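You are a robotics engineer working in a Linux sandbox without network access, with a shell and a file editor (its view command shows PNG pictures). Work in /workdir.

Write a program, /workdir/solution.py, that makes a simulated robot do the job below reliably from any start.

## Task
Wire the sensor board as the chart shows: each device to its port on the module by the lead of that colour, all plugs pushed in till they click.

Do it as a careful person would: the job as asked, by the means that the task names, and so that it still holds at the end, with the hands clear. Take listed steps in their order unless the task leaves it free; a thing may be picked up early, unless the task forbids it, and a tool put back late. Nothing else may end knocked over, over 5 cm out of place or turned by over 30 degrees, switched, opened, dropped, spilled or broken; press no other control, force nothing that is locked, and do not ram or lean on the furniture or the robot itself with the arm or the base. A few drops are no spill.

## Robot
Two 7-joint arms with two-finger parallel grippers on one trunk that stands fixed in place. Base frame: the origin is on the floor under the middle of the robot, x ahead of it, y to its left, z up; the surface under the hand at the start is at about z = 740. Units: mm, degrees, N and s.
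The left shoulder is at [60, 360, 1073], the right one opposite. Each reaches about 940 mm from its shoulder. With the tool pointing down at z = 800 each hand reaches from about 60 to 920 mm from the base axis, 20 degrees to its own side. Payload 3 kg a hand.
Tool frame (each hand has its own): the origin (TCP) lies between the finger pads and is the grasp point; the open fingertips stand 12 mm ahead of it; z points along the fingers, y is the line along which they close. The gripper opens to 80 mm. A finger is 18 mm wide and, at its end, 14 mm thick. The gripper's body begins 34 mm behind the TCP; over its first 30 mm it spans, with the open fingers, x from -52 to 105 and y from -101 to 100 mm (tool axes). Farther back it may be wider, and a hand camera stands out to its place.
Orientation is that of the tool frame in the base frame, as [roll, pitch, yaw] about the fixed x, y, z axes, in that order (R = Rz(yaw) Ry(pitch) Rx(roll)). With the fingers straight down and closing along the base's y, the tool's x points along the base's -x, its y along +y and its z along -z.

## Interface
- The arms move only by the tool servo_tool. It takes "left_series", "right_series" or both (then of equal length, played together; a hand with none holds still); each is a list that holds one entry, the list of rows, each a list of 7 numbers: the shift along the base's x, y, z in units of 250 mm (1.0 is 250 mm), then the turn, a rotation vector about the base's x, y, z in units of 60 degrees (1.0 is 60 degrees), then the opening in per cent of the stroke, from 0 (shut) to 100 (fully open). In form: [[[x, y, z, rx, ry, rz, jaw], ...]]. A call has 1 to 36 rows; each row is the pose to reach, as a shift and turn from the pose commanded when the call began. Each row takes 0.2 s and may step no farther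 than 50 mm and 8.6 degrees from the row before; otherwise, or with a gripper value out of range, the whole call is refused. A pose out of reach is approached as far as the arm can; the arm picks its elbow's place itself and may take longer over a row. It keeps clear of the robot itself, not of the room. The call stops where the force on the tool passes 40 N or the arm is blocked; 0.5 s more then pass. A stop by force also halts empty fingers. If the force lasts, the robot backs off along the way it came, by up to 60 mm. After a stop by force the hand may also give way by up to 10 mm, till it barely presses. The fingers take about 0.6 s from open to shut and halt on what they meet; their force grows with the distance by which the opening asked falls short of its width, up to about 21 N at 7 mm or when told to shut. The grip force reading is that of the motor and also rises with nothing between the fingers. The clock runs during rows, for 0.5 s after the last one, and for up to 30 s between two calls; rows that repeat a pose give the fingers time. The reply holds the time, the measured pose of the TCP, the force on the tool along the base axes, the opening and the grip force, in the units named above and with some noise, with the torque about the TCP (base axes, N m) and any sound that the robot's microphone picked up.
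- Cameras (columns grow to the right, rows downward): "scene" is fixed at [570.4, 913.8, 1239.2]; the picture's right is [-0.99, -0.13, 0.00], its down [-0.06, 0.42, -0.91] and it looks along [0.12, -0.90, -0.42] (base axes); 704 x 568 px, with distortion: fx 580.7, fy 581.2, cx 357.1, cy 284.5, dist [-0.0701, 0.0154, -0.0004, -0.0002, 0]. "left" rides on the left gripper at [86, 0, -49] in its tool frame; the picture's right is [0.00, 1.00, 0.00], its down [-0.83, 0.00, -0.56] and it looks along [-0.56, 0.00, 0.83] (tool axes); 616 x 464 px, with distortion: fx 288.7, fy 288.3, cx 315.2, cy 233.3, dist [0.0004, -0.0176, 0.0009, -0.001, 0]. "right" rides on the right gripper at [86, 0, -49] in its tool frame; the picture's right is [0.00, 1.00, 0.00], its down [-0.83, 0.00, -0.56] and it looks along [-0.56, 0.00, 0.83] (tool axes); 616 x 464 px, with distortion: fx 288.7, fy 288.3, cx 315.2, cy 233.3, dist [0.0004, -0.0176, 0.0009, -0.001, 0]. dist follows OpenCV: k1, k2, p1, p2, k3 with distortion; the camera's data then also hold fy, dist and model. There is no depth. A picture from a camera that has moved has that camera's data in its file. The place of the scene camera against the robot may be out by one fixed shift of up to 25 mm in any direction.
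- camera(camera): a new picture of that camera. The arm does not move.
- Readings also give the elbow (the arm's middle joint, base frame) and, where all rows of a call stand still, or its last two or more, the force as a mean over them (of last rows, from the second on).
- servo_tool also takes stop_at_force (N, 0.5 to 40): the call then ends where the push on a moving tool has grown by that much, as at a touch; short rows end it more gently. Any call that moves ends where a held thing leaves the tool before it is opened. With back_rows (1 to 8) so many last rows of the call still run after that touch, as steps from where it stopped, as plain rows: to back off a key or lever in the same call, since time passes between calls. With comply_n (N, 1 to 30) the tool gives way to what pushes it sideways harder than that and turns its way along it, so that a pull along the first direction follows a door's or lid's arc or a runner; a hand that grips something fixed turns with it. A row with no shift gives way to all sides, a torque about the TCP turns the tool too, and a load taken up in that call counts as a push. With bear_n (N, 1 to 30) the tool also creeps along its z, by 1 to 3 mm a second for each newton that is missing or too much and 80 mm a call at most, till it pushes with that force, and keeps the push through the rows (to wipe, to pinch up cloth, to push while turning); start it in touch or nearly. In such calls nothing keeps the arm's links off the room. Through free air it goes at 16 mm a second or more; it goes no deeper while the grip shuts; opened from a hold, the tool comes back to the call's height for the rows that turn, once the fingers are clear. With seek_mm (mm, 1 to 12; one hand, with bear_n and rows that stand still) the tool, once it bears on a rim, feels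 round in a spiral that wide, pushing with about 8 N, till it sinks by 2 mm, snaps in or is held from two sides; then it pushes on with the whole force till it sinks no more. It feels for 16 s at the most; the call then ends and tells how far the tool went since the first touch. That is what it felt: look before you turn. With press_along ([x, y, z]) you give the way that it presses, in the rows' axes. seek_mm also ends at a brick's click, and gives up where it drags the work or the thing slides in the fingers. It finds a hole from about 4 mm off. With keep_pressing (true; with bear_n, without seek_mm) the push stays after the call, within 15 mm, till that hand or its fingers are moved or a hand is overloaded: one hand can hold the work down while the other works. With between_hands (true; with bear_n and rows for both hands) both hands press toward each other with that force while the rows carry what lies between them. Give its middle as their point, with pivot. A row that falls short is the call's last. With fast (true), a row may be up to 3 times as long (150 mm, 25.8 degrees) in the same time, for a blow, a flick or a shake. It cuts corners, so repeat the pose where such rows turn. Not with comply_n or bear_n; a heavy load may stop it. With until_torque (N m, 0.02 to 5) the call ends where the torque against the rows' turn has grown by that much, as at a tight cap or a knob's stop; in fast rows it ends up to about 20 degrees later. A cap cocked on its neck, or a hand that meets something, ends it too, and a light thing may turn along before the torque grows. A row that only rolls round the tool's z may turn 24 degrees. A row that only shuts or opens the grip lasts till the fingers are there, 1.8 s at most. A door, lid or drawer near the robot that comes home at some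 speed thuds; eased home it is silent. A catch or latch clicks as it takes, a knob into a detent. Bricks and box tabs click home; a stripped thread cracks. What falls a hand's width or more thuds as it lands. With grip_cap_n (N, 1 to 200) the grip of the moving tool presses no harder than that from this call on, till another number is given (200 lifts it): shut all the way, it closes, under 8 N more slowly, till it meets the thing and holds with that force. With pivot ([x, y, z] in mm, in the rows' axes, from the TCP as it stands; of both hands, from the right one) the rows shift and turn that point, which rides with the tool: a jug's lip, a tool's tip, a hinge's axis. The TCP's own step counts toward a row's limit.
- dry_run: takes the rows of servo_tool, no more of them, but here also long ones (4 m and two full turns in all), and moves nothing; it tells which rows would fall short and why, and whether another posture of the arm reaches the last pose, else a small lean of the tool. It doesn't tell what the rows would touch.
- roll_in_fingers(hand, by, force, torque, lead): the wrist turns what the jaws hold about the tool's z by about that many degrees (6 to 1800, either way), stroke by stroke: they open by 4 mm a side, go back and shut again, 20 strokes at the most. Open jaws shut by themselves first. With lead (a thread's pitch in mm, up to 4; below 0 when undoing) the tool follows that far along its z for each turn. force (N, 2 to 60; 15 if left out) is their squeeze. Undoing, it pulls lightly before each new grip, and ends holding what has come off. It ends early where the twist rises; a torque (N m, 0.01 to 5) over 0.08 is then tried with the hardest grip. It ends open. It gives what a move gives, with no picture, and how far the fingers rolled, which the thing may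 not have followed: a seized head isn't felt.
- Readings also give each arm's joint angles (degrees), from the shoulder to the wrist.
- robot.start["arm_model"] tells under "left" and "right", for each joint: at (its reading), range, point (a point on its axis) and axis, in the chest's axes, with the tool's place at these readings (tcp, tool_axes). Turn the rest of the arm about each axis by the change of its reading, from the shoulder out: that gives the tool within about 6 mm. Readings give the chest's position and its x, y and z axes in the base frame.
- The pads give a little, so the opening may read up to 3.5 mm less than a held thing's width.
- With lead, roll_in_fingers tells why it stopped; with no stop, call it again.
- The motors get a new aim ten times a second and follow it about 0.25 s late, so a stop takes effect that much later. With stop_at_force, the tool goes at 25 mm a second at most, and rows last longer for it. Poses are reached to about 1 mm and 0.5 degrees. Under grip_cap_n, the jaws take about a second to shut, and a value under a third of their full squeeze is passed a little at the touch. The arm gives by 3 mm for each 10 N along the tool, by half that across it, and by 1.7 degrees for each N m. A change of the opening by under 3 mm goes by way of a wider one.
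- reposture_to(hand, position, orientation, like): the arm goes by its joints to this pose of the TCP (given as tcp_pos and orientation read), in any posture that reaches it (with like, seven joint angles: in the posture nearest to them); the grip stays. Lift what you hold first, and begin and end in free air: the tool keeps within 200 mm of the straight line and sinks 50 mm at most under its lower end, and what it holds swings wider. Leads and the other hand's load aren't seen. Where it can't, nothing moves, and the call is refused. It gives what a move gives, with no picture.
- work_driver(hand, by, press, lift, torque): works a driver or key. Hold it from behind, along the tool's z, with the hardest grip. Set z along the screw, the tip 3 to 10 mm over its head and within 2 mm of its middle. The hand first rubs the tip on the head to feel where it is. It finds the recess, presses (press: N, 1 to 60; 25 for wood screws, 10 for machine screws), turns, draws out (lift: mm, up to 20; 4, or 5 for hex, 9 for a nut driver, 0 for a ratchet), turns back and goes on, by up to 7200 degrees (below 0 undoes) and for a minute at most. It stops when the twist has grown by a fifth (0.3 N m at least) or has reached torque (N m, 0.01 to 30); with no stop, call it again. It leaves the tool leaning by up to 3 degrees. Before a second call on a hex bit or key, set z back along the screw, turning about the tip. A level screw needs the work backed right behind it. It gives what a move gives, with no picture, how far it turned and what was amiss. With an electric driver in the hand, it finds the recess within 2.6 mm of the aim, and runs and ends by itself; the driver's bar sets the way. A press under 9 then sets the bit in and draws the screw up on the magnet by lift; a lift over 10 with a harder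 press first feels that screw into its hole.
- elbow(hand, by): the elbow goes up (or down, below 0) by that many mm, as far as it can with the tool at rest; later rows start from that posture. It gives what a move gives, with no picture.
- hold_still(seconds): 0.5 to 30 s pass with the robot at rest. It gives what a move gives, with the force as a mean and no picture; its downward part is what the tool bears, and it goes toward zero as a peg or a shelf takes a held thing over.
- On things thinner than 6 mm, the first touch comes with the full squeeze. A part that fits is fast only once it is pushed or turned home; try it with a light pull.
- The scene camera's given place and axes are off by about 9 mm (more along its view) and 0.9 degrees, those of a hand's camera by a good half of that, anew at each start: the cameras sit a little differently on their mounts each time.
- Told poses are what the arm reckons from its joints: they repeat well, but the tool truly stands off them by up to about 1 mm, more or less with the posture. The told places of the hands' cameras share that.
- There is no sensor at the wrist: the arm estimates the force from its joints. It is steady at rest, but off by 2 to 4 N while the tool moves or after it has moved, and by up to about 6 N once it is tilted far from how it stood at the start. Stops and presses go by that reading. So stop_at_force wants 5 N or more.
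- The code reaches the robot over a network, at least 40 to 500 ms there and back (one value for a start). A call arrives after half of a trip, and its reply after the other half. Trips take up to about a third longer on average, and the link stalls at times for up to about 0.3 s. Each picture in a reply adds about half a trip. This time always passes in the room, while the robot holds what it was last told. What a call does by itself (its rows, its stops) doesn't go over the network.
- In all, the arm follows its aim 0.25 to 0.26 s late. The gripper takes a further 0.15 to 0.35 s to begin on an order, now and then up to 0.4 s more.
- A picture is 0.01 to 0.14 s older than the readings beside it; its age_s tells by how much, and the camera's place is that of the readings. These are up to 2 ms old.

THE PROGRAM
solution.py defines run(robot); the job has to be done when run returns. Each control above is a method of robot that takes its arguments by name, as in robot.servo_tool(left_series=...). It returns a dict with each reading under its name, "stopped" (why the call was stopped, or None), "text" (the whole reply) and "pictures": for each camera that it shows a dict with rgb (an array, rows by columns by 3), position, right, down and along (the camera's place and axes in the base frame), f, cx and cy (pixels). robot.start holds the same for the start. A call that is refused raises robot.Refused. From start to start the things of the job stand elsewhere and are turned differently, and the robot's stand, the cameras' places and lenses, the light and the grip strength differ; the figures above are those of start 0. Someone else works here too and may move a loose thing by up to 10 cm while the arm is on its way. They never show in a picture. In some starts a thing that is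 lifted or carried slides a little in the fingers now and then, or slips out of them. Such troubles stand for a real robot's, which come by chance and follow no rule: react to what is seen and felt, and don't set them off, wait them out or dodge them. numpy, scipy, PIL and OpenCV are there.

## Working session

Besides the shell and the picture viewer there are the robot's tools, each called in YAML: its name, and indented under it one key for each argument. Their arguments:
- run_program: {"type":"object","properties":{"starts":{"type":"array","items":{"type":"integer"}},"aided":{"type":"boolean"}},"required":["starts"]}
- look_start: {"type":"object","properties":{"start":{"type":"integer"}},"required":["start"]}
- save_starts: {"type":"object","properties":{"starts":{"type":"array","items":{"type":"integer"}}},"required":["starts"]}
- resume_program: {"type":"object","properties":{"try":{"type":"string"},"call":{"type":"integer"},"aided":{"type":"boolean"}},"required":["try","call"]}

Start 0 reads:
t: 0.0
left_tcp_pos: [552.4, 253.9, 1098.7]
left_orientation: [180.0, 0.0, 179.9]
left_force: [0.0, 0.0, 0.0]
left_ft_torque: [0.0, 0.0, 0.0]
left_finger_gap: 79.9
left_gripper_force: 0.1
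left_joint angles: [6.2, -8.7, 5.7, 124.4, 0.9, 64.3, 11.3]
left_elbow: [92.0, 348.0, 1397.9]
right_tcp_pos: [613.2, -178.7, 1163.6]
right_orientation: [-180.0, 0.0, 179.9]
right_force: [0.0, 0.0, 0.0]
right_ft_torque: [0.0, 0.0, 0.0]
right_finger_gap: 79.9
right_gripper_force: 0.0
right_joint angles: [13.6, 3.5, 4.7, 100.5, -0.3, 76.0, 18.4]
right_elbow: [157.1, -330.2, 1382.8]
chest position: [0.0, -0.1, 1072.9]
chest axes: [[1.0, -0.0004, 0.0], [0.0004, 1.0, 0.0], [0.0, 0.0, 1.0]]
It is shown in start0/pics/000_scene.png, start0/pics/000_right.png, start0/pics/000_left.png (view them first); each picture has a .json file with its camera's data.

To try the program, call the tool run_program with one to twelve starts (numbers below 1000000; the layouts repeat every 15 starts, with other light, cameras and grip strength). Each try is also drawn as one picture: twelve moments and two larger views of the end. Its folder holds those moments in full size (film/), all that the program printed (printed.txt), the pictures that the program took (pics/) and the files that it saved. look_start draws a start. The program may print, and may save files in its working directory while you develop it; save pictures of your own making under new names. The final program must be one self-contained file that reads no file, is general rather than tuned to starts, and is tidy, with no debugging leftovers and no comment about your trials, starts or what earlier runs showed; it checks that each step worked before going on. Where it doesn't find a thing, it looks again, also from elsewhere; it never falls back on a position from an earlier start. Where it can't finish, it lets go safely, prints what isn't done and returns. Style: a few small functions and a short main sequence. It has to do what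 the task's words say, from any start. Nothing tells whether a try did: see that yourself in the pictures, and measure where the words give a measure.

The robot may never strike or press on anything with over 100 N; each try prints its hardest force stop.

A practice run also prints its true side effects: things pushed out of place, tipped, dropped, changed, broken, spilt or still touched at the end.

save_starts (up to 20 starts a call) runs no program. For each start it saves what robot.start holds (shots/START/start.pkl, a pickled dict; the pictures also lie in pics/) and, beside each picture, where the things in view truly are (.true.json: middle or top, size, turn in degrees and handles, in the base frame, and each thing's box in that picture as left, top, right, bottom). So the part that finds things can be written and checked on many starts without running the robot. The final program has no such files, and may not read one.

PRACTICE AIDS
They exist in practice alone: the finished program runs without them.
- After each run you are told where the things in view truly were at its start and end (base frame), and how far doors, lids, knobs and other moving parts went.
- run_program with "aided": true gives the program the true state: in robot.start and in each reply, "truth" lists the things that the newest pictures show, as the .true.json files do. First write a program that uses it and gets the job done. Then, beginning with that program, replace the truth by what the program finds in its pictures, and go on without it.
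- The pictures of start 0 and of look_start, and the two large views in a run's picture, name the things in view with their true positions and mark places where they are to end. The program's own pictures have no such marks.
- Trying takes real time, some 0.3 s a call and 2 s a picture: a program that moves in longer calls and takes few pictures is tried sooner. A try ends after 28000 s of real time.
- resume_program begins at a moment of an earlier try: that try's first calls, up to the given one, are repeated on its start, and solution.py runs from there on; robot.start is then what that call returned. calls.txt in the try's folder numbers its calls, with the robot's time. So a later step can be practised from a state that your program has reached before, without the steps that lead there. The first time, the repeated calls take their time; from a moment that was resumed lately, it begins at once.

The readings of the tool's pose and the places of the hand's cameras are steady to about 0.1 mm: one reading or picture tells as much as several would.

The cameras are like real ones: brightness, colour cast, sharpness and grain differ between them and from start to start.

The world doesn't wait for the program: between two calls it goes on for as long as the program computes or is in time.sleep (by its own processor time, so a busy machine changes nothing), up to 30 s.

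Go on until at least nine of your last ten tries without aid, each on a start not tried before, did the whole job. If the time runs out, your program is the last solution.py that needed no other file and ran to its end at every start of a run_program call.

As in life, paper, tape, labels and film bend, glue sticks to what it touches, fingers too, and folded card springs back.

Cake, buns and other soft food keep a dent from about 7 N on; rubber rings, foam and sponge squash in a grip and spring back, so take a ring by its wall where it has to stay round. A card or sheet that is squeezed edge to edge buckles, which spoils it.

```bash
cd /workdir; ls -laR . | head -60; cat start0/pics/*.json; nproc; free -g; python3 -c "import sys,cv2,scipy,numpy;print(sys.version,cv2.__version__,scipy.__version__,numpy.__version__)"
```

```text
.:
total 16
drwxr-xr-x  4 agent agent 4096 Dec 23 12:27 .
drwxr-xr-x 22 root  root  4096 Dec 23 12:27 ..
drwxr-xr-x  2 agent agent 4096 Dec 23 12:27 pics
drwxr-xr-x  3 agent agent 4096 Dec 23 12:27 start0

./pics:
total 8
drwxr-xr-x 2 agent agent 4096 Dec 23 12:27 .
drwxr-xr-x 4 agent agent 4096 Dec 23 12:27 ..

./start0:
total 12
drwxr-xr-x 3 agent agent 4096 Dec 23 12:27 .
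drwxr-xr-x 4 agent agent 4096 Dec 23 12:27 ..
drwxr-xr-x 2 agent agent 4096 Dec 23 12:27 pics

./start0/pics:
total 1304
drwxr-xr-x 2 agent agent   4096 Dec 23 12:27 .
drwxr-xr-x 3 agent agent   4096 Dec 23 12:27 ..
-rw-r--r-- 1 agent agent    266 Jan  1  1970 000_left.json
-rw-r--r-- 1 agent agent 354941 Jan  1  1970 000_left.png
-rw-r--r-- 1 agent agent    274 Jan  1  1970 000_right.json
-rw-r--r-- 1 agent agent 440454 Jan  1  1970 000_right.png
-rw-r--r-- 1 agent agent    277 Jan  1  1970 000_scene.json
-rw-r--r-- 1 agent agent 515860 Jan  1  1970 000_scene.png
{"position": [466.9, 253.6, 1147.0], "right": [0.0, 1.0, 0.0], "down": [0.8273, -0.0001, 0.5617], "along": [0.5617, -0.0001, -0.8274], "f": 288.7, "cx": 315.2, "cy": 233.3, "fy": 288.3, "dist": [0.0004, -0.0176, 0.0009, -0.001, 0], "model": "radial", "age_s": 0.052}{"position": [527.3, -179.1, 1211.8], "right": [0.0006, 1.0, -0.0003], "down": [0.8275, -0.0003, 0.5614], "along": [0.5614, -0.0005, -0.8275], "f": 288.7, "cx": 315.2, "cy": 233.3, "fy": 288.3, "dist": [0.0004, -0.0176, 0.0009, -0.001, 0], "model": "radial", "age_s": 0.032}{"position": [570.4, 913.8, 1239.2], "right": [-0.9911, -0.1332, 0.0], "down": [-0.0563, 0.4191, -0.9062], "along": [0.1207, -0.8981, -0.4228], "f": 580.7, "cx": 357.1, "cy": 284.5, "fy": 581.2, "dist": [-0.0701, 0.0154, -0.0004, -0.0002, 0], "model": "radial", "age_s": 0.084}2
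               total        used        free      shared  buff/cache   available
Mem:               3           0           3           0           0           3
Swap:              0           0           0
3.13.15 (main, Aug  5 2026, 12:25:43) [GCC 15.3.0] 4.12.0 1.16.1 2.3.5
```

View /workdir/start0/pics/000_scene.png

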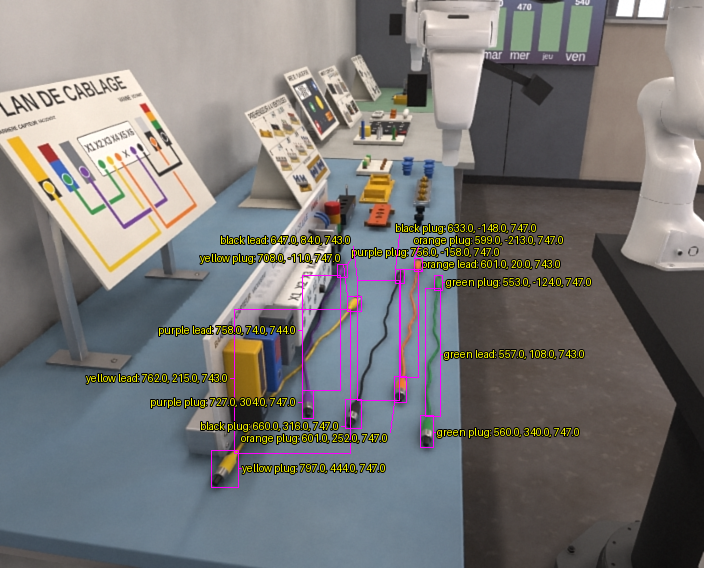

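View /workdir/start0/pics/000_right.png

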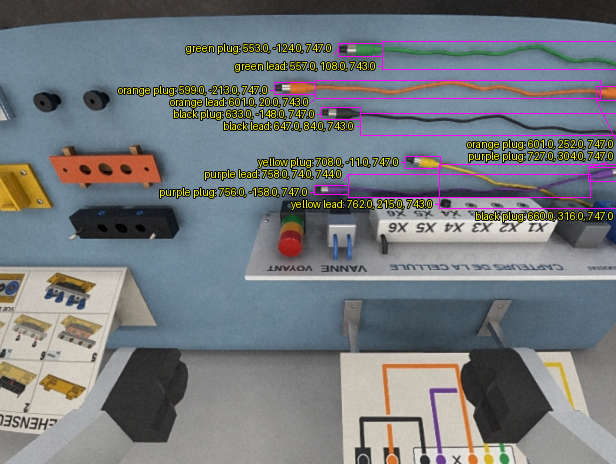

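View /workdir/start0/pics/000_left.png

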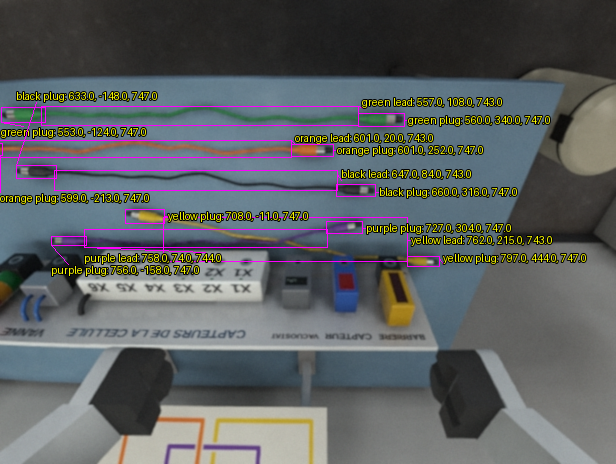

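save_starts:
  starts: [0,1,2,3,4,5,6,7,8,9,10,11,12,13,14]

```text
shots/0: start.pkl, pics/000_scene.true.json, pics/000_right.true.json, pics/000_left.true.json
shots/1: start.pkl, pics/000_scene.true.json, pics/000_right.true.json, pics/000_left.true.json
shots/2: start.pkl, pics/000_scene.true.json, pics/000_right.true.json, pics/000_left.true.json
shots/3: start.pkl, pics/000_scene.true.json, pics/000_right.true.json, pics/000_left.true.json
shots/4: start.pkl, pics/000_scene.true.json, pics/000_right.true.json, pics/000_left.true.json
shots/5: start.pkl, pics/000_scene.true.json, pics/000_right.true.json, pics/000_left.true.json
shots/6: start.pkl, pics/000_scene.true.json, pics/000_right.true.json, pics/000_left.true.json
shots/7: start.pkl, pics/000_scene.true.json, pics/000_right.true.json, pics/000_left.true.json
shots/8: start.pkl, pics/000_scene.true.json, pics/000_right.true.json, pics/000_left.true.json
shots/9: start.pkl, pics/000_scene.true.json, pics/000_right.true.json, pics/000_left.true.json
shots/10: start.pkl, pics/000_scene.true.json, pics/000_right.true.json, pics/000_left.true.json
shots/11: start.pkl, pics/000_scene.true.json, pics/000_right.true.json, pics/000_left.true.json
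shots/12: start.pkl, pics/000_scene.true.json, pics/000_right.true.json, pics/000_left.true.json
shots/13: start.pkl, pics/000_scene.true.json, pics/000_right.true.json, pics/000_left.true.json
shots/14: start.pkl, pics/000_scene.true.json, pics/000_right.true.json, pics/000_left.true.json
```

```bash
cd /workdir; ls -R shots/0; cat shots/0/pics/000_scene.true.json; echo; cat shots/0/pics/000_left.true.json; echo; python3 -c "
import pickle
s=pickle.load(open('shots/0/start.pkl','rb'))
for k,v in s.items():
    if k=='pictures':
        for c,p in v.items():
            print(c,{a:(b if a!='rgb' else b.shape) for a,b in p.items()})
    else: print(k,repr(v))
"
```

```text
shots/0:
pics
start.pkl

shots/0/pics:
000_left.json
000_left.png
000_left.true.json
000_right.json
000_right.png
000_right.true.json
000_scene.json
000_scene.png
000_scene.true.json
{"time_s": 0.0, "things": [{"name": "yellow lead", "centre": [762.0, 215.0, 743.0], "corners": [[713.0, 15.0, 747.0], [794.0, 418.0, 747.0], [794.0, 418.0, 747.0], [713.0, 15.0, 747.0]], "top_z": 747.0, "box": [234, 309, 350, 453]}, {"name": "yellow plug", "centre": [797.0, 444.0, 747.0], "size": [15.0, 15.0, 57.0], "yaw": 158.0, "tilt": 90, "foot_top_z": [740.0, 755.0], "box": [211, 450, 238, 487]}, {"name": "yellow plug", "centre": [708.0, -11.0, 747.0], "size": [15.0, 15.0, 57.0], "yaw": 155.0, "tilt": 90, "foot_top_z": [740.0, 755.0], "box": [347, 296, 361, 311]}, {"name": "green lead", "centre": [557.0, 108.0, 743.0], "corners": [[554.0, -98.0, 747.0], [554.0, -98.0, 747.0], [560.0, 314.0, 747.0], [560.0, 314.0, 747.0]], "top_z": 747.0, "box": [425, 288, 440, 416]}, {"name": "green plug", "centre": [560.0, 340.0, 747.0], "size": [15.0, 15.0, 57.0], "yaw": 166.0, "tilt": 90, "foot_top_z": [740.0, 755.0], "box": [420,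 415, 433, 447]}, {"name": "green plug", "centre": [553.0, -124.0, 747.0], "size": [15.0, 15.0, 57.0], "yaw": 165.0, "tilt": 90, "foot_top_z": [740.0, 755.0], "box": [434, 275, 442, 290]}, {"name": "purple lead", "centre": [758.0, 74.0, 744.0], "corners": [[757.0, -131.0, 747.0], [757.0, -131.0, 747.0], [733.0, 278.0, 747.0], [733.0, 278.0, 747.0]], "top_z": 747.0, "box": [302, 275, 340, 390]}, {"name": "purple plug", "centre": [727.0, 304.0, 747.0], "size": [15.0, 15.0, 57.0], "yaw": 13.0, "tilt": 90, "foot_top_z": [738.0, 757.0], "box": [302, 390, 313, 418]}, {"name": "purple plug", "centre": [756.0, -158.0, 747.0], "size": [15.0, 15.0, 57.0], "yaw": 179.0, "tilt": 90, "foot_top_z": [738.0, 757.0], "box": [337, 264, 347, 277]}, {"name": "orange lead", "centre": [601.0, 20.0, 743.0], "corners": [[599.0, -186.0, 747.0], [599.0, -186.0, 747.0], [601.0, 226.0, 747.0], [601.0, 226.0, 747.0]], "top_z": 747.0, "box": [400, 269, 418, 377]}, {"name": "orange plug", "centre": [601.0, 252.0, 747.0], "size": [15.0, 15.0, 57.0], "yaw": 155.0, "tilt": 90, "foot_top_z": [740.0, 755.0], "box": [394, 376, 406, 402]}, {"name": "orange plug", "centre": [599.0, -213.0, 747.0], "size": [15.0, 15.0, 57.0], "yaw": 167.0, "tilt": 90, "foot_top_z": [740.0, 755.0], "box": [414, 258, 422, 271]}, {"name": "black lead", "centre": [647.0, 84.0, 743.0], "corners": [[635.0, -121.0, 747.0], [659.0, 290.0, 747.0], [659.0, 290.0, 747.0], [635.0, -121.0, 747.0]], "top_z": 747.0, "box": [357, 280, 399, 400]}, {"name": "black plug", "centre": [660.0, 316.0, 747.0], "size": [15.0, 15.0, 57.0], "yaw": 164.0, "tilt": 90, "foot_top_z": [740.0, 755.0], "box": [345, 399, 361, 428]}, {"name": "black plug", "centre": [633.0, -148.0, 747.0], "size": [15.0, 15.0, 57.0], "yaw": 162.0, "tilt": 90, "foot_top_z": [740.0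, 755.0], "box": [395, 269, 404, 283]}]}
{"time_s": 0.0, "things": [{"name": "yellow lead", "centre": [762.0, 215.0, 743.0], "corners": [[713.0, 15.0, 747.0], [794.0, 418.0, 747.0], [794.0, 418.0, 747.0], [713.0, 15.0, 747.0]], "top_z": 747.0, "box": [163, 217, 407, 261]}, {"name": "yellow plug", "centre": [797.0, 444.0, 747.0], "size": [15.0, 15.0, 57.0], "yaw": 158.0, "tilt": 90, "foot_top_z": [740.0, 755.0], "box": [407, 256, 439, 266]}, {"name": "yellow plug", "centre": [708.0, -11.0, 747.0], "size": [15.0, 15.0, 57.0], "yaw": 155.0, "tilt": 90, "foot_top_z": [740.0, 755.0], "box": [125, 209, 164, 223]}, {"name": "green lead", "centre": [557.0, 108.0, 743.0], "corners": [[554.0, -98.0, 747.0], [554.0, -98.0, 747.0], [560.0, 314.0, 747.0], [560.0, 314.0, 747.0]], "top_z": 747.0, "box": [41, 106, 358, 125]}, {"name": "green plug", "centre": [560.0, 340.0, 747.0], "size": [15.0, 15.0, 57.0], "yaw": 166.0, "tilt": 90, "foot_top_z": [740.0, 755.0], "box": [358, 113, 404, 126]}, {"name": "green plug", "centre": [553.0, -124.0, 747.0], "size": [15.0, 15.0, 57.0], "yaw": 165.0, "tilt": 90, "foot_top_z": [740.0, 755.0], "box": [1, 107, 45, 122]}, {"name": "purple lead", "centre": [758.0, 74.0, 744.0], "corners": [[757.0, -131.0, 747.0], [757.0, -131.0, 747.0], [733.0, 278.0, 747.0], [733.0, 278.0, 747.0]], "top_z": 747.0, "box": [84, 229, 327, 247]}, {"name": "purple plug", "centre": [727.0, 304.0, 747.0], "size": [15.0, 15.0, 57.0], "yaw": 13.0, "tilt": 90, "foot_top_z": [738.0, 757.0], "box": [326, 221, 362, 233]}, {"name": "purple plug", "centre": [756.0, -158.0, 747.0], "size": [15.0, 15.0, 57.0], "yaw": 179.0, "tilt": 90, "foot_top_z": [738.0, 757.0], "box": [51, 236, 86, 245]}, {"name": "orange lead", "centre": [601.0, 20.0, 743.0], "corners": [[599.0, -186.0, 747.0], [599.0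, -186.0, 747.0], [601.0, 226.0, 747.0], [601.0, 226.0, 747.0]], "top_z": 747.0, "box": [-1, 140, 291, 157]}, {"name": "orange plug", "centre": [601.0, 252.0, 747.0], "size": [15.0, 15.0, 57.0], "yaw": 155.0, "tilt": 90, "foot_top_z": [740.0, 755.0], "box": [291, 144, 333, 156]}, {"name": "orange plug", "centre": [599.0, -213.0, 747.0], "size": [15.0, 15.0, 57.0], "yaw": 167.0, "tilt": 90, "foot_top_z": [740.0, 755.0], "box": [-17, 143, 2, 155]}, {"name": "black lead", "centre": [647.0, 84.0, 743.0], "corners": [[635.0, -121.0, 747.0], [659.0, 290.0, 747.0], [659.0, 290.0, 747.0], [635.0, -121.0, 747.0]], "top_z": 747.0, "box": [54, 170, 337, 190]}, {"name": "black plug", "centre": [660.0, 316.0, 747.0], "size": [15.0, 15.0, 57.0], "yaw": 164.0, "tilt": 90, "foot_top_z": [740.0, 755.0], "box": [336, 184, 375, 196]}, {"name": "black plug", "centre": [633.0, -148.0, 747.0], "size": [15.0, 15.0, 57.0], "yaw": 162.0, "tilt": 90, "foot_top_z": [740.0, 755.0], "box": [16, 165, 56, 178]}]}
stopped None
text 't: 0.0\nleft_tcp_pos: [552.4, 253.9, 1098.7]\nleft_orientation: [180.0, 0.0, 179.9]\nleft_force: [0.0, 0.0, 0.0]\nleft_ft_torque: [0.0, 0.0, 0.0]\nleft_finger_gap: 79.9\nleft_gripper_force: 0.1\nleft_joint angles: [6.2, -8.7, 5.7, 124.4, 0.9, 64.3, 11.3]\nleft_elbow: [92.0, 348.0, 1397.9]\nright_tcp_pos: [613.2, -178.7, 1163.6]\nright_orientation: [-180.0, 0.0, 179.9]\nright_force: [0.0, 0.0, 0.0]\nright_ft_torque: [0.0, 0.0, 0.0]\nright_finger_gap: 79.9\nright_gripper_force: 0.0\nright_joint angles: [13.6, 3.5, 4.7, 100.5, -0.3, 76.0, 18.4]\nright_elbow: [157.1, -330.2, 1382.8]\nchest position: [0.0, -0.1, 1072.9]\nchest axes: [[1.0, -0.0004, 0.0], [0.0004, 1.0, 0.0], [0.0, 0.0, 1.0]]'
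t 0.0
left_tcp_pos [552.4, 253.9, 1098.7]
left_orientation [180.0, 0.0, 179.9]
left_force [0.0, 0.0, 0.0]
left_ft_torque [0.0, 0.0, 0.0]
left_finger_gap 79.9
left_gripper_force 0.1
left_joint angles [6.2, -8.7, 5.7, 124.4, 0.9, 64.3, 11.3]
left_elbow [92.0, 348.0, 1397.9]
right_tcp_pos [613.2, -178.7, 1163.6]
right_orientation [-180.0, 0.0, 179.9]
right_force [0.0, 0.0, 0.0]
right_ft_torque [0.0, 0.0, 0.0]
right_finger_gap 79.9
right_gripper_force 0.0
right_joint angles [13.6, 3.5, 4.7, 100.5, -0.3, 76.0, 18.4]
right_elbow [157.1, -330.2, 1382.8]
chest position [0.0, -0.1, 1072.9]
chest axes [[1.0, -0.0004, 0.0], [0.0004, 1.0, 0.0], [0.0, 0.0, 1.0]]
scene {'position': array([ 570.4,  913.8, 1239.2]), 'right': array([-0.9911, -0.1332,  0.    ]), 'down': array([-0.0563,  0.4191, -0.9062]), 'along': array([ 0.1207, -0.8981, -0.4228]), 'f': 580.7, 'cx': 357.1, 'cy': 284.5, 'fy': 581.2, 'dist': array([-0.0701,  0.0154, -0.0004, -0.0002,  0.    ]), 'model': 'radial', 'age_s': 0.084, 'rgb': (568, 704, 3)}
right {'position': array([ 527.3, -179.1, 1211.8]), 'right': array([ 6.e-04,  1.e+00, -3.e-04]), 'down': array([ 8.275e-01, -3.000e-04,  5.614e-01]), 'along': array([ 5.614e-01, -5.000e-04, -8.275e-01]), 'f': 288.7, 'cx': 315.2, 'cy': 233.3, 'fy': 288.3, 'dist': array([ 0.0004, -0.0176,  0.0009, -0.001 ,  0.    ]), 'model': 'radial', 'age_s': 0.032, 'rgb': (464, 616, 3)}
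left {'position': array([ 466.9,  253.6, 1147. ]), 'right': array([0., 1., 0.]), 'down': array([ 8.273e-01, -1.000e-04,  5.617e-01]), 'along': array([ 5.617e-01, -1.000e-04, -8.274e-01]), 'f': 288.7, 'cx': 315.2, 'cy': 233.3, 'fy': 288.3, 'dist': array([ 0.0004, -0.0176,  0.0009, -0.001 ,  0.    ]), 'model': 'radial', 'age_s': 0.052, 'rgb': (464, 616, 3)}
arm_model {'left': {'at': [6.17, -8.75, 5.69, 124.39, 0.95, 64.3, 11.34], 'range': [[-164.0, 164.0], [-99.0, 99.0], [-164.0, 164.0], [6.0, 174.0], [-164.0, 164.0], [-33.0, 179.0], [-209.0, 119.0]], 'point': [[60.0, 360.0, 0.0], [60.0, 360.0, 0.0], [12.2, 365.2, 312.3], [92.0, 348.3, 324.8], [466.1, 271.6, 232.7], [466.1, 271.6, 232.7], [552.4, 254.2, 125.7]], 'axis': [[0.0, 0.0, -1.0], [0.1075, 0.9942, 0.0], [0.1512, -0.0163, -0.9884], [0.2044, 0.9788, 0.0151], [-0.8835, 0.1779, 0.4334], [0.1974, 0.9803, 0.0002], [-0.0003, -0.0001, 1.0]], 'slides': [False, False, False, False, False, False, False], 'tcp': [552.4, 254.2, 25.7], 'tool_axes': [[-1.0, 0.0007, -0.0003], [0.0007, 1.0, 0.0001], [0.0003, 0.0001, -1.0]]}, 'right': {'at': [13.6, 3.52, 4.71, 100.46, -0.31, 76.02, 18.42], 'range': [[-164.0, 164.0], [-99.0, 99.0], [-164.0, 164.0], [6.0, 174.0], [-164.0, 164.0], [-33.0, 179.0], [-209.0, 119.0]], 'point': [[60.0, -360.0, 0.0], [60.0, -360.0, 0.0], [78.9, -355.4, 315.4], [157.0, -329.5, 310.3], [529.7, -206.2, 297.7], [529.7, -206.2, 297.7], [613.2, -178.4, 190.7]], 'axis': [[0.0, 0.0, 1.0], [-0.2352, 0.9719, 0.0], [0.0597, 0.0145, 0.9981], [-0.3142, 0.9494, 0.0051], [0.9209, 0.306, -0.2414], [-0.3154, 0.949, -0.0002], [0.0002, -0.0001, -1.0]], 'slides': [False, False, False, False, False, False, False], 'tcp': [613.3, -178.4, 90.7], 'tool_axes': [[-1.0, 0.0007, -0.0002], [0.0007, 1.0, -0.0001], [0.0002, -0.0001, -1.0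]]}}
```

```bash
cd /workdir; mkdir -p v; cat > mont.py <<'E'
import sys,cv2,numpy as np
def mont(files,out,cols,scale=1.0):
    ims=[cv2.imread(f) if isinstance(f,str) else f for f in files]
    ims=[cv2.resize(i,None,fx=scale,fy=scale,interpolation=cv2.INTER_AREA if scale<1 else cv2.INTER_CUBIC) for i in ims]
    h=max(i.shape[0] for i in ims);w=max(i.shape[1] for i in ims)
    rows=(len(ims)+cols-1)//cols
    M=np.zeros((rows*h,cols*w,3),np.uint8)
    for k,i in enumerate(ims):
        M[k//cols*h:k//cols*h+i.shape[0],k%cols*w:k%cols*w+i.shape[1]]=i
    cv2.imwrite(out,M)
if __name__=='__main__':
    mont(sys.argv[4:],sys.argv[1],int(sys.argv[2]),float(sys.argv[3]))
E
python3 mont.py v/a.png 3 0.9 shots/{0,1,2,3,4,5}/pics/000_scene.png
python3 mont.py v/b.png 3 0.9 shots/{6,7,8,9,10,11}/pics/000_scene.png
python3 mont.py v/c.png 1 2 shots/0/pics/000_scene.png
```

```text
(no output)
```

View /workdir/v/a.png

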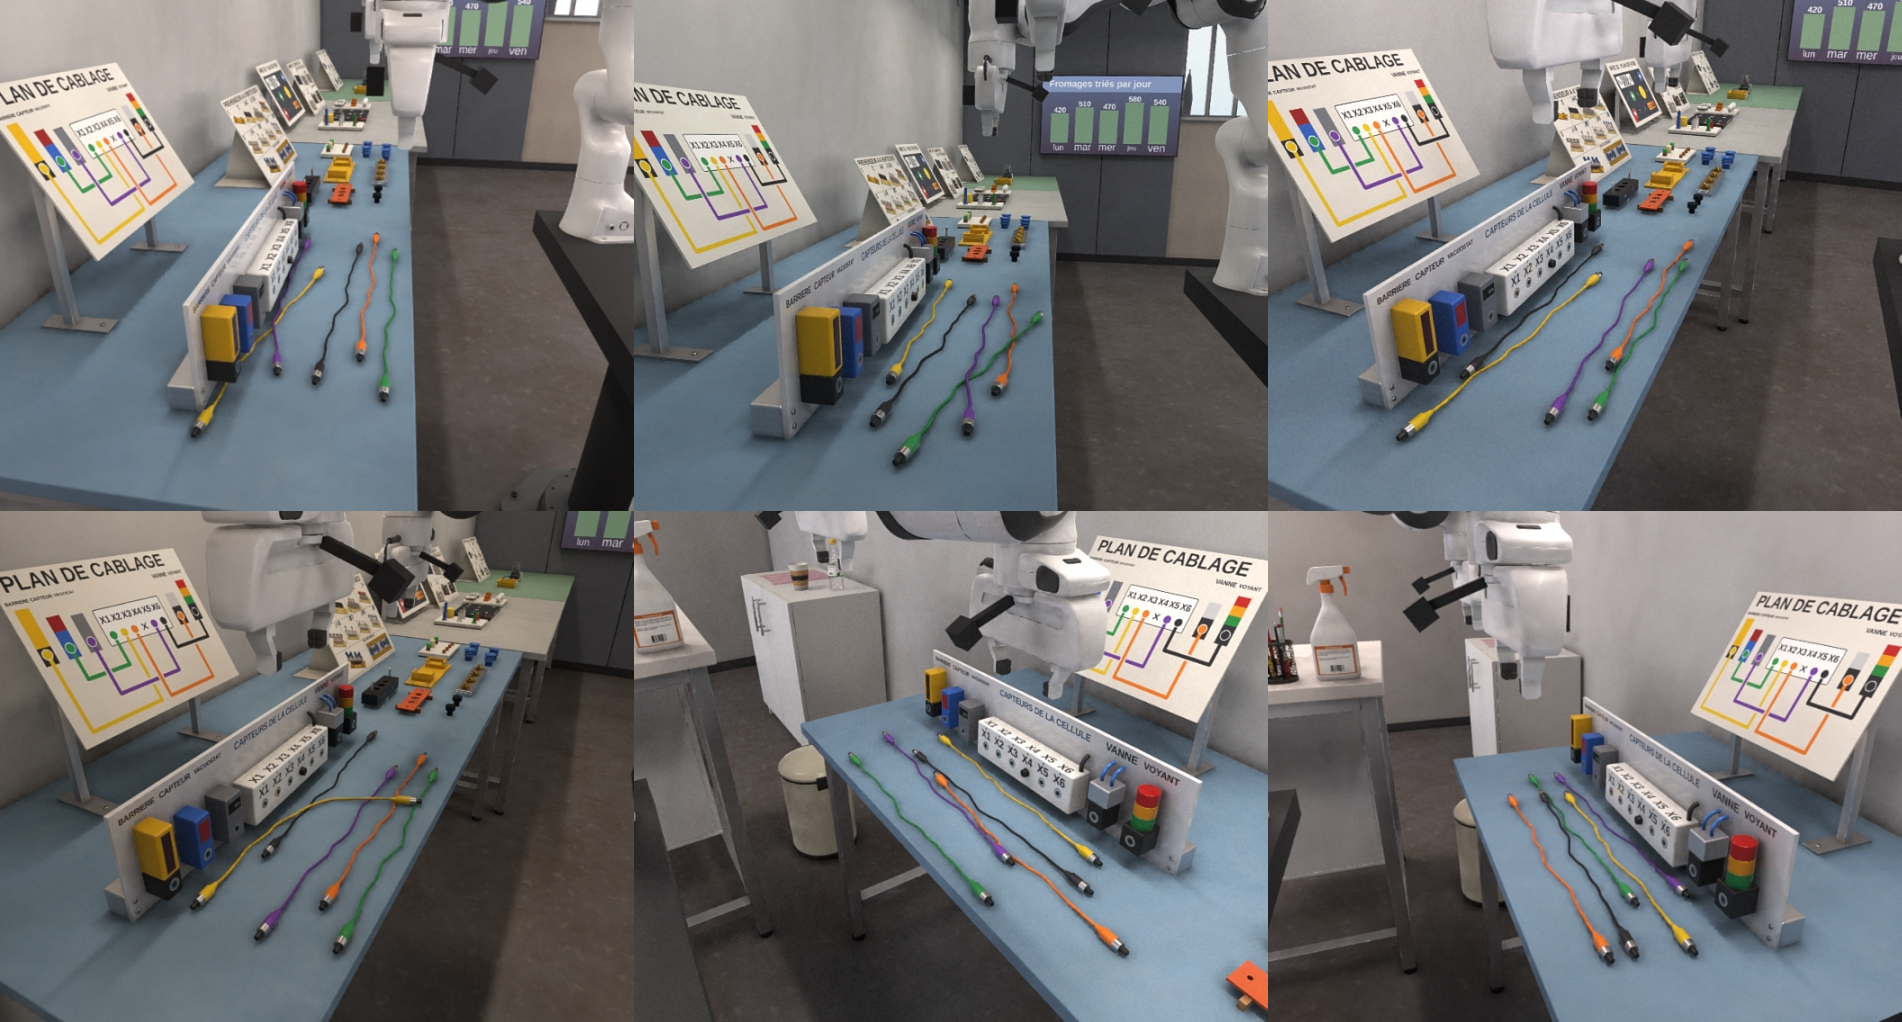

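View /workdir/v/c.png

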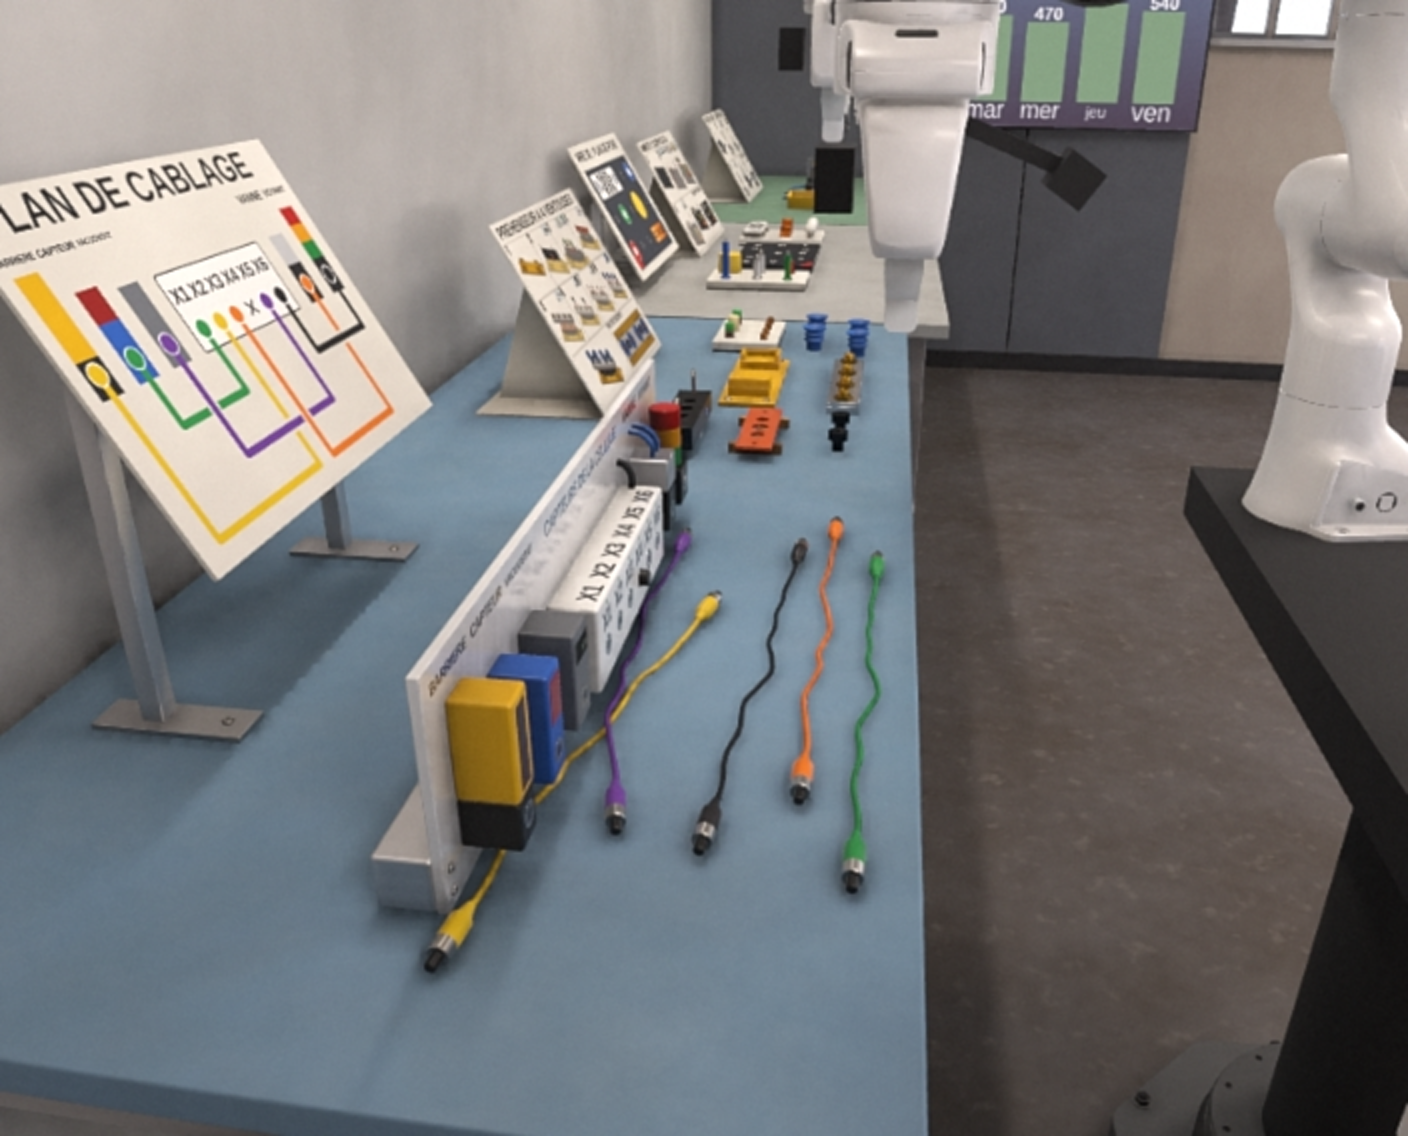

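```bash
cd /workdir; python3 mont.py v/a.png 3 0.9 shots/{12,13,14}/pics/000_scene.png; python3 mont.py v/c.png 5 0.62 shots/{0,1,2,3,4,5,6,7,8,9,10,11,12,13,14}/pics/000_left.png
python3 - <<'E'
import json,pickle
for s in range(15):
    st=pickle.load(open(f'shots/{s}/start.pkl','rb'))
    th={}
    print(s,st['left_tcp_pos'],st['left_orientation'],st['right_tcp_pos'],st['right_orientation'],st['pictures']['scene']['position'],st['chest position'], st['pictures']['left']['rgb'].shape, st['pictures']['left']['f'])
    seen=set()
    for c in ['scene','left','right']:
        for t in json.load(open(f'shots/{s}/pics/000_{c}.true.json'))['things']:
            k=(t['name'],tuple(t['centre']))
            if 'lead' not in t['name'] and k not in seen:
                seen.add(k)
    print('   ',' '.join(f"{k[0].split()[0][:3]}{tuple(int(v) for v in k[1])}" for k in sorted(seen)))
E
```

```text
0 [552.4, 253.9, 1098.7] [180.0, 0.0, 179.9] [613.2, -178.7, 1163.6] [-180.0, 0.0, 179.9] [ 570.4  913.8 1239.2] [0.0, -0.1, 1072.9] (464, 616, 3) 288.7
    bla(633, -148, 747) bla(660, 316, 747) gre(553, -124, 747) gre(560, 340, 747) ora(599, -213, 747) ora(601, 252, 747) pur(727, 304, 747) pur(756, -158, 747) yel(708, -11, 747) yel(797, 444, 747)
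1 [545.3, 319.2, 1144.7] [-180.0, 0.0, -180.0] [646.8, -131.1, 1083.6] [180.0, 0.0, 179.9] [ 532.   920.6 1073.3] [0.0, 0.1, 1073.1] (464, 616, 3) 288.7
    bla(674, -108, 747) bla(721, 355, 747) gre(543, -23, 747) gre(672, 422, 747) ora(588, 254, 747) ora(594, -210, 747) pur(617, 353, 747) pur(626, -111, 747) yel(736, 248, 747) yel(742, -217, 747)
2 [564.9, 373.2, 1136.6] [-180.0, 0.0, -180.0] [617.0, -197.4, 1094.9] [180.0, 0.0, 179.9] [ 350.9  844.6 1206.4] [0.1, -0.1, 1073.1] (464, 616, 3) 288.7
    bla(744, -162, 747) bla(754, 303, 747) gre(553, -152, 747) gre(557, 313, 747) ora(567, -259, 747) ora(573, 206, 747) pur(605, 341, 747) pur(617, -124, 747) yel(698, -26, 747) yel(753, 436, 747)
3 [596.2, 329.3, 1118.4] [-180.0, 0.0, -180.0] [667.2, -203.3, 1061.9] [180.0, 0.0, 180.0] [ 341.   751.9 1259.3] [-0.1, -0.2, 1072.9] (464, 616, 3) 288.7
    bla(723, 199, 747) bla(737, -266, 747) gre(541, 318, 747) gre(556, -147, 747) ora(591, 259, 747) ora(598, -206, 747) pur(636, -121, 747) pur(640, 344, 747) thu(610, -495, 753) yel(574, -31, 748) yel(749, 339, 747)
4 [515.9, 231.6, 1159.0] [-180.0, 0.0, 180.0] [605.3, -137.4, 1060.5] [-180.0, 0.0, 180.0] [ 211.3 -601.4 1290.8] [-0.2, 0.2, 1073.0] (464, 616, 3) 288.7
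    bla(671, 254, 747) bla(672, -211, 747) gre(539, -148, 747) gre(549, 317, 747) ora(630, -314, 747) ora(657, 150, 747) pur(619, -97, 747) pur(653, 367, 747) yel(731, -175, 747) yel(754, 290, 747)
5 [554.0, 351.3, 1097.1] [180.0, 0.0, 179.9] [518.3, -154.0, 1087.4] [-179.8, 0.1, -179.8] [ 385.6 -677.8 1195.1] [0.1, -0.1, 1072.9] (464, 616, 3) 288.7
    bla(636, -205, 747) bla(661, 260, 747) gre(666, 354, 747) gre(681, -111, 747) ora(596, 262, 747) ora(602, -203, 747) pur(724, 344, 747) pur(759, -120, 747) yel(706, -228, 747) yel(710, 237, 747)
6 [496.5, 307.1, 1056.1] [-180.0, 0.0, -180.0] [531.2, -154.5, 1061.5] [180.0, 0.0, 180.0] [ 255.8  725.7 1244. ] [0.1, 0.1, 1073.0] (464, 616, 3) 288.7
    bla(725, 181, 747) bla(757, -283, 747) gre(576, 382, 747) gre(735, -5, 751) ora(566, -203, 747) ora(660, 242, 747) pur(716, 384, 747) pur(719, -74, 750) yel(714, 271, 747) yel(726, -194, 747)
7 [472.1, 263.0, 1121.3] [180.0, 0.0, 180.0] [541.1, -191.2, 1075.4] [180.0, 0.0, 180.0] [ 262.4 1155.3 1151.9] [-0.1, 0.1, 1073.1] (464, 616, 3) 288.7
    bla(750, 199, 747) bla(775, -265, 747) gre(550, -95, 747) gre(594, 368, 747) ora(587, -294, 747) ora(609, 171, 747) pur(633, 367, 747) pur(643, -98, 747) thu(610, -495, 753) yel(681, 388, 747) yel(746, -72, 747)
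8 [518.5, 250.8, 1102.1] [180.0, 0.1, 179.9] [654.7, -217.1, 1096.2] [-179.9, -0.1, -180.0] [ 319.2  762.3 1272. ] [0.1, -0.1, 1073.0] (464, 616, 3) 288.7
    bla(665, 195, 747) bla(743, -263, 747) gre(545, 352, 747) gre(569, -113, 747) ora(715, -154, 747) ora(721, 311, 747) pur(621, -98, 747) pur(664, 365, 747) thu(610, -495, 753) yel(748, -73, 747) yel(759, 392, 747)
9 [512.1, 255.8, 1119.7] [179.9, -0.1, -180.0] [587.9, -120.9, 1128.9] [-180.0, 0.0, 180.0] [ 249.1 -605.8 1292.6] [-0.2, 0.1, 1073.0] (464, 616, 3) 288.7
    bla(617, 380, 747) bla(678, -78, 747) gre(549, 387, 747) gre(567, -77, 747) ora(587, 180, 747) ora(591, -285, 747) pur(620, -101, 747) pur(674, 361, 747) yel(755, 237, 747) yel(758, -228, 747)
10 [453.5, 250.0, 1115.8] [179.9, 0.0, 179.9] [648.0, -177.6, 1111.5] [180.0, 0.0, -180.0] [  55.3 -941.2 1348.4] [-0.1, 0.0, 1073.0] (464, 616, 3) 288.7
    bla(736, 140, 747) bla(774, -323, 747) gre(572, -92, 747) gre(573, 373, 747) ora(594, -212, 747) ora(597, 253, 747) pur(623, 345, 747) pur(642, -119, 747) yel(684, -112, 747) yel(735, 350, 747)
11 [456.6, 287.5, 1072.7] [-180.0, -0.1, -179.9] [653.4, -247.4, 1101.9] [180.0, 0.0, 179.9] [ 569.7  913.5 1077. ] [0.0, -0.0, 1073.0] (464, 616, 3) 288.7
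    bla(659, -314, 747) bla(758, 134, 747) gre(556, -148, 747) gre(562, 317, 747) ora(569, -236, 747) ora(590, 228, 747) pur(688, 434, 747) pur(756, -26, 747) thu(610, -495, 753) yel(717, -244, 747) yel(740, 214, 747)
12 [480.0, 286.7, 1160.2] [180.0, 0.0, 179.9] [592.5, -118.4, 1152.0] [180.0, 0.0, 179.9] [ 462.9  841.3 1077.6] [-0.0, -0.0, 1073.1] (464, 616, 3) 288.7
    bla(706, -283, 747) bla(741, 180, 747) gre(539, 330, 747) gre(545, -135, 747) ora(581, 263, 747) ora(601, -201, 747) pur(599, 343, 747) pur(641, -120, 747) yel(691, -102, 747) yel(717, 363, 747)
13 [549.7, 266.7, 1069.9] [-180.0, 0.1, 180.0] [620.4, -134.4, 1056.1] [180.0, 0.0, 180.0] [  206.7 -1034.8  1268.6] [-0.1, -0.0, 1073.0] (464, 616, 3) 288.7
    bla(742, 156, 747) bla(794, -306, 747) gre(556, -43, 747) gre(680, 404, 747) ora(581, 197, 747) ora(595, -264, 747) pur(719, 326, 747) pur(751, -138, 747) yel(716, -56, 747) yel(749, 406, 747)
14 [609.0, 329.4, 1068.3] [-180.0, 0.0, -180.0] [510.7, -172.5, 1164.0] [-180.0, 0.0, -180.0] [ 211.3 -543.2 1286.3] [-0.0, 0.0, 1073.0] (464, 616, 3) 288.7
    bla(609, 164, 747) bla(717, -250, 747) gre(571, 372, 747) gre(572, -93, 747) ora(583, -250, 747) ora(584, 215, 747) pur(701, -138, 747) pur(758, 323, 747) yel(646, -38, 747) yel(691, 419, 747)
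```

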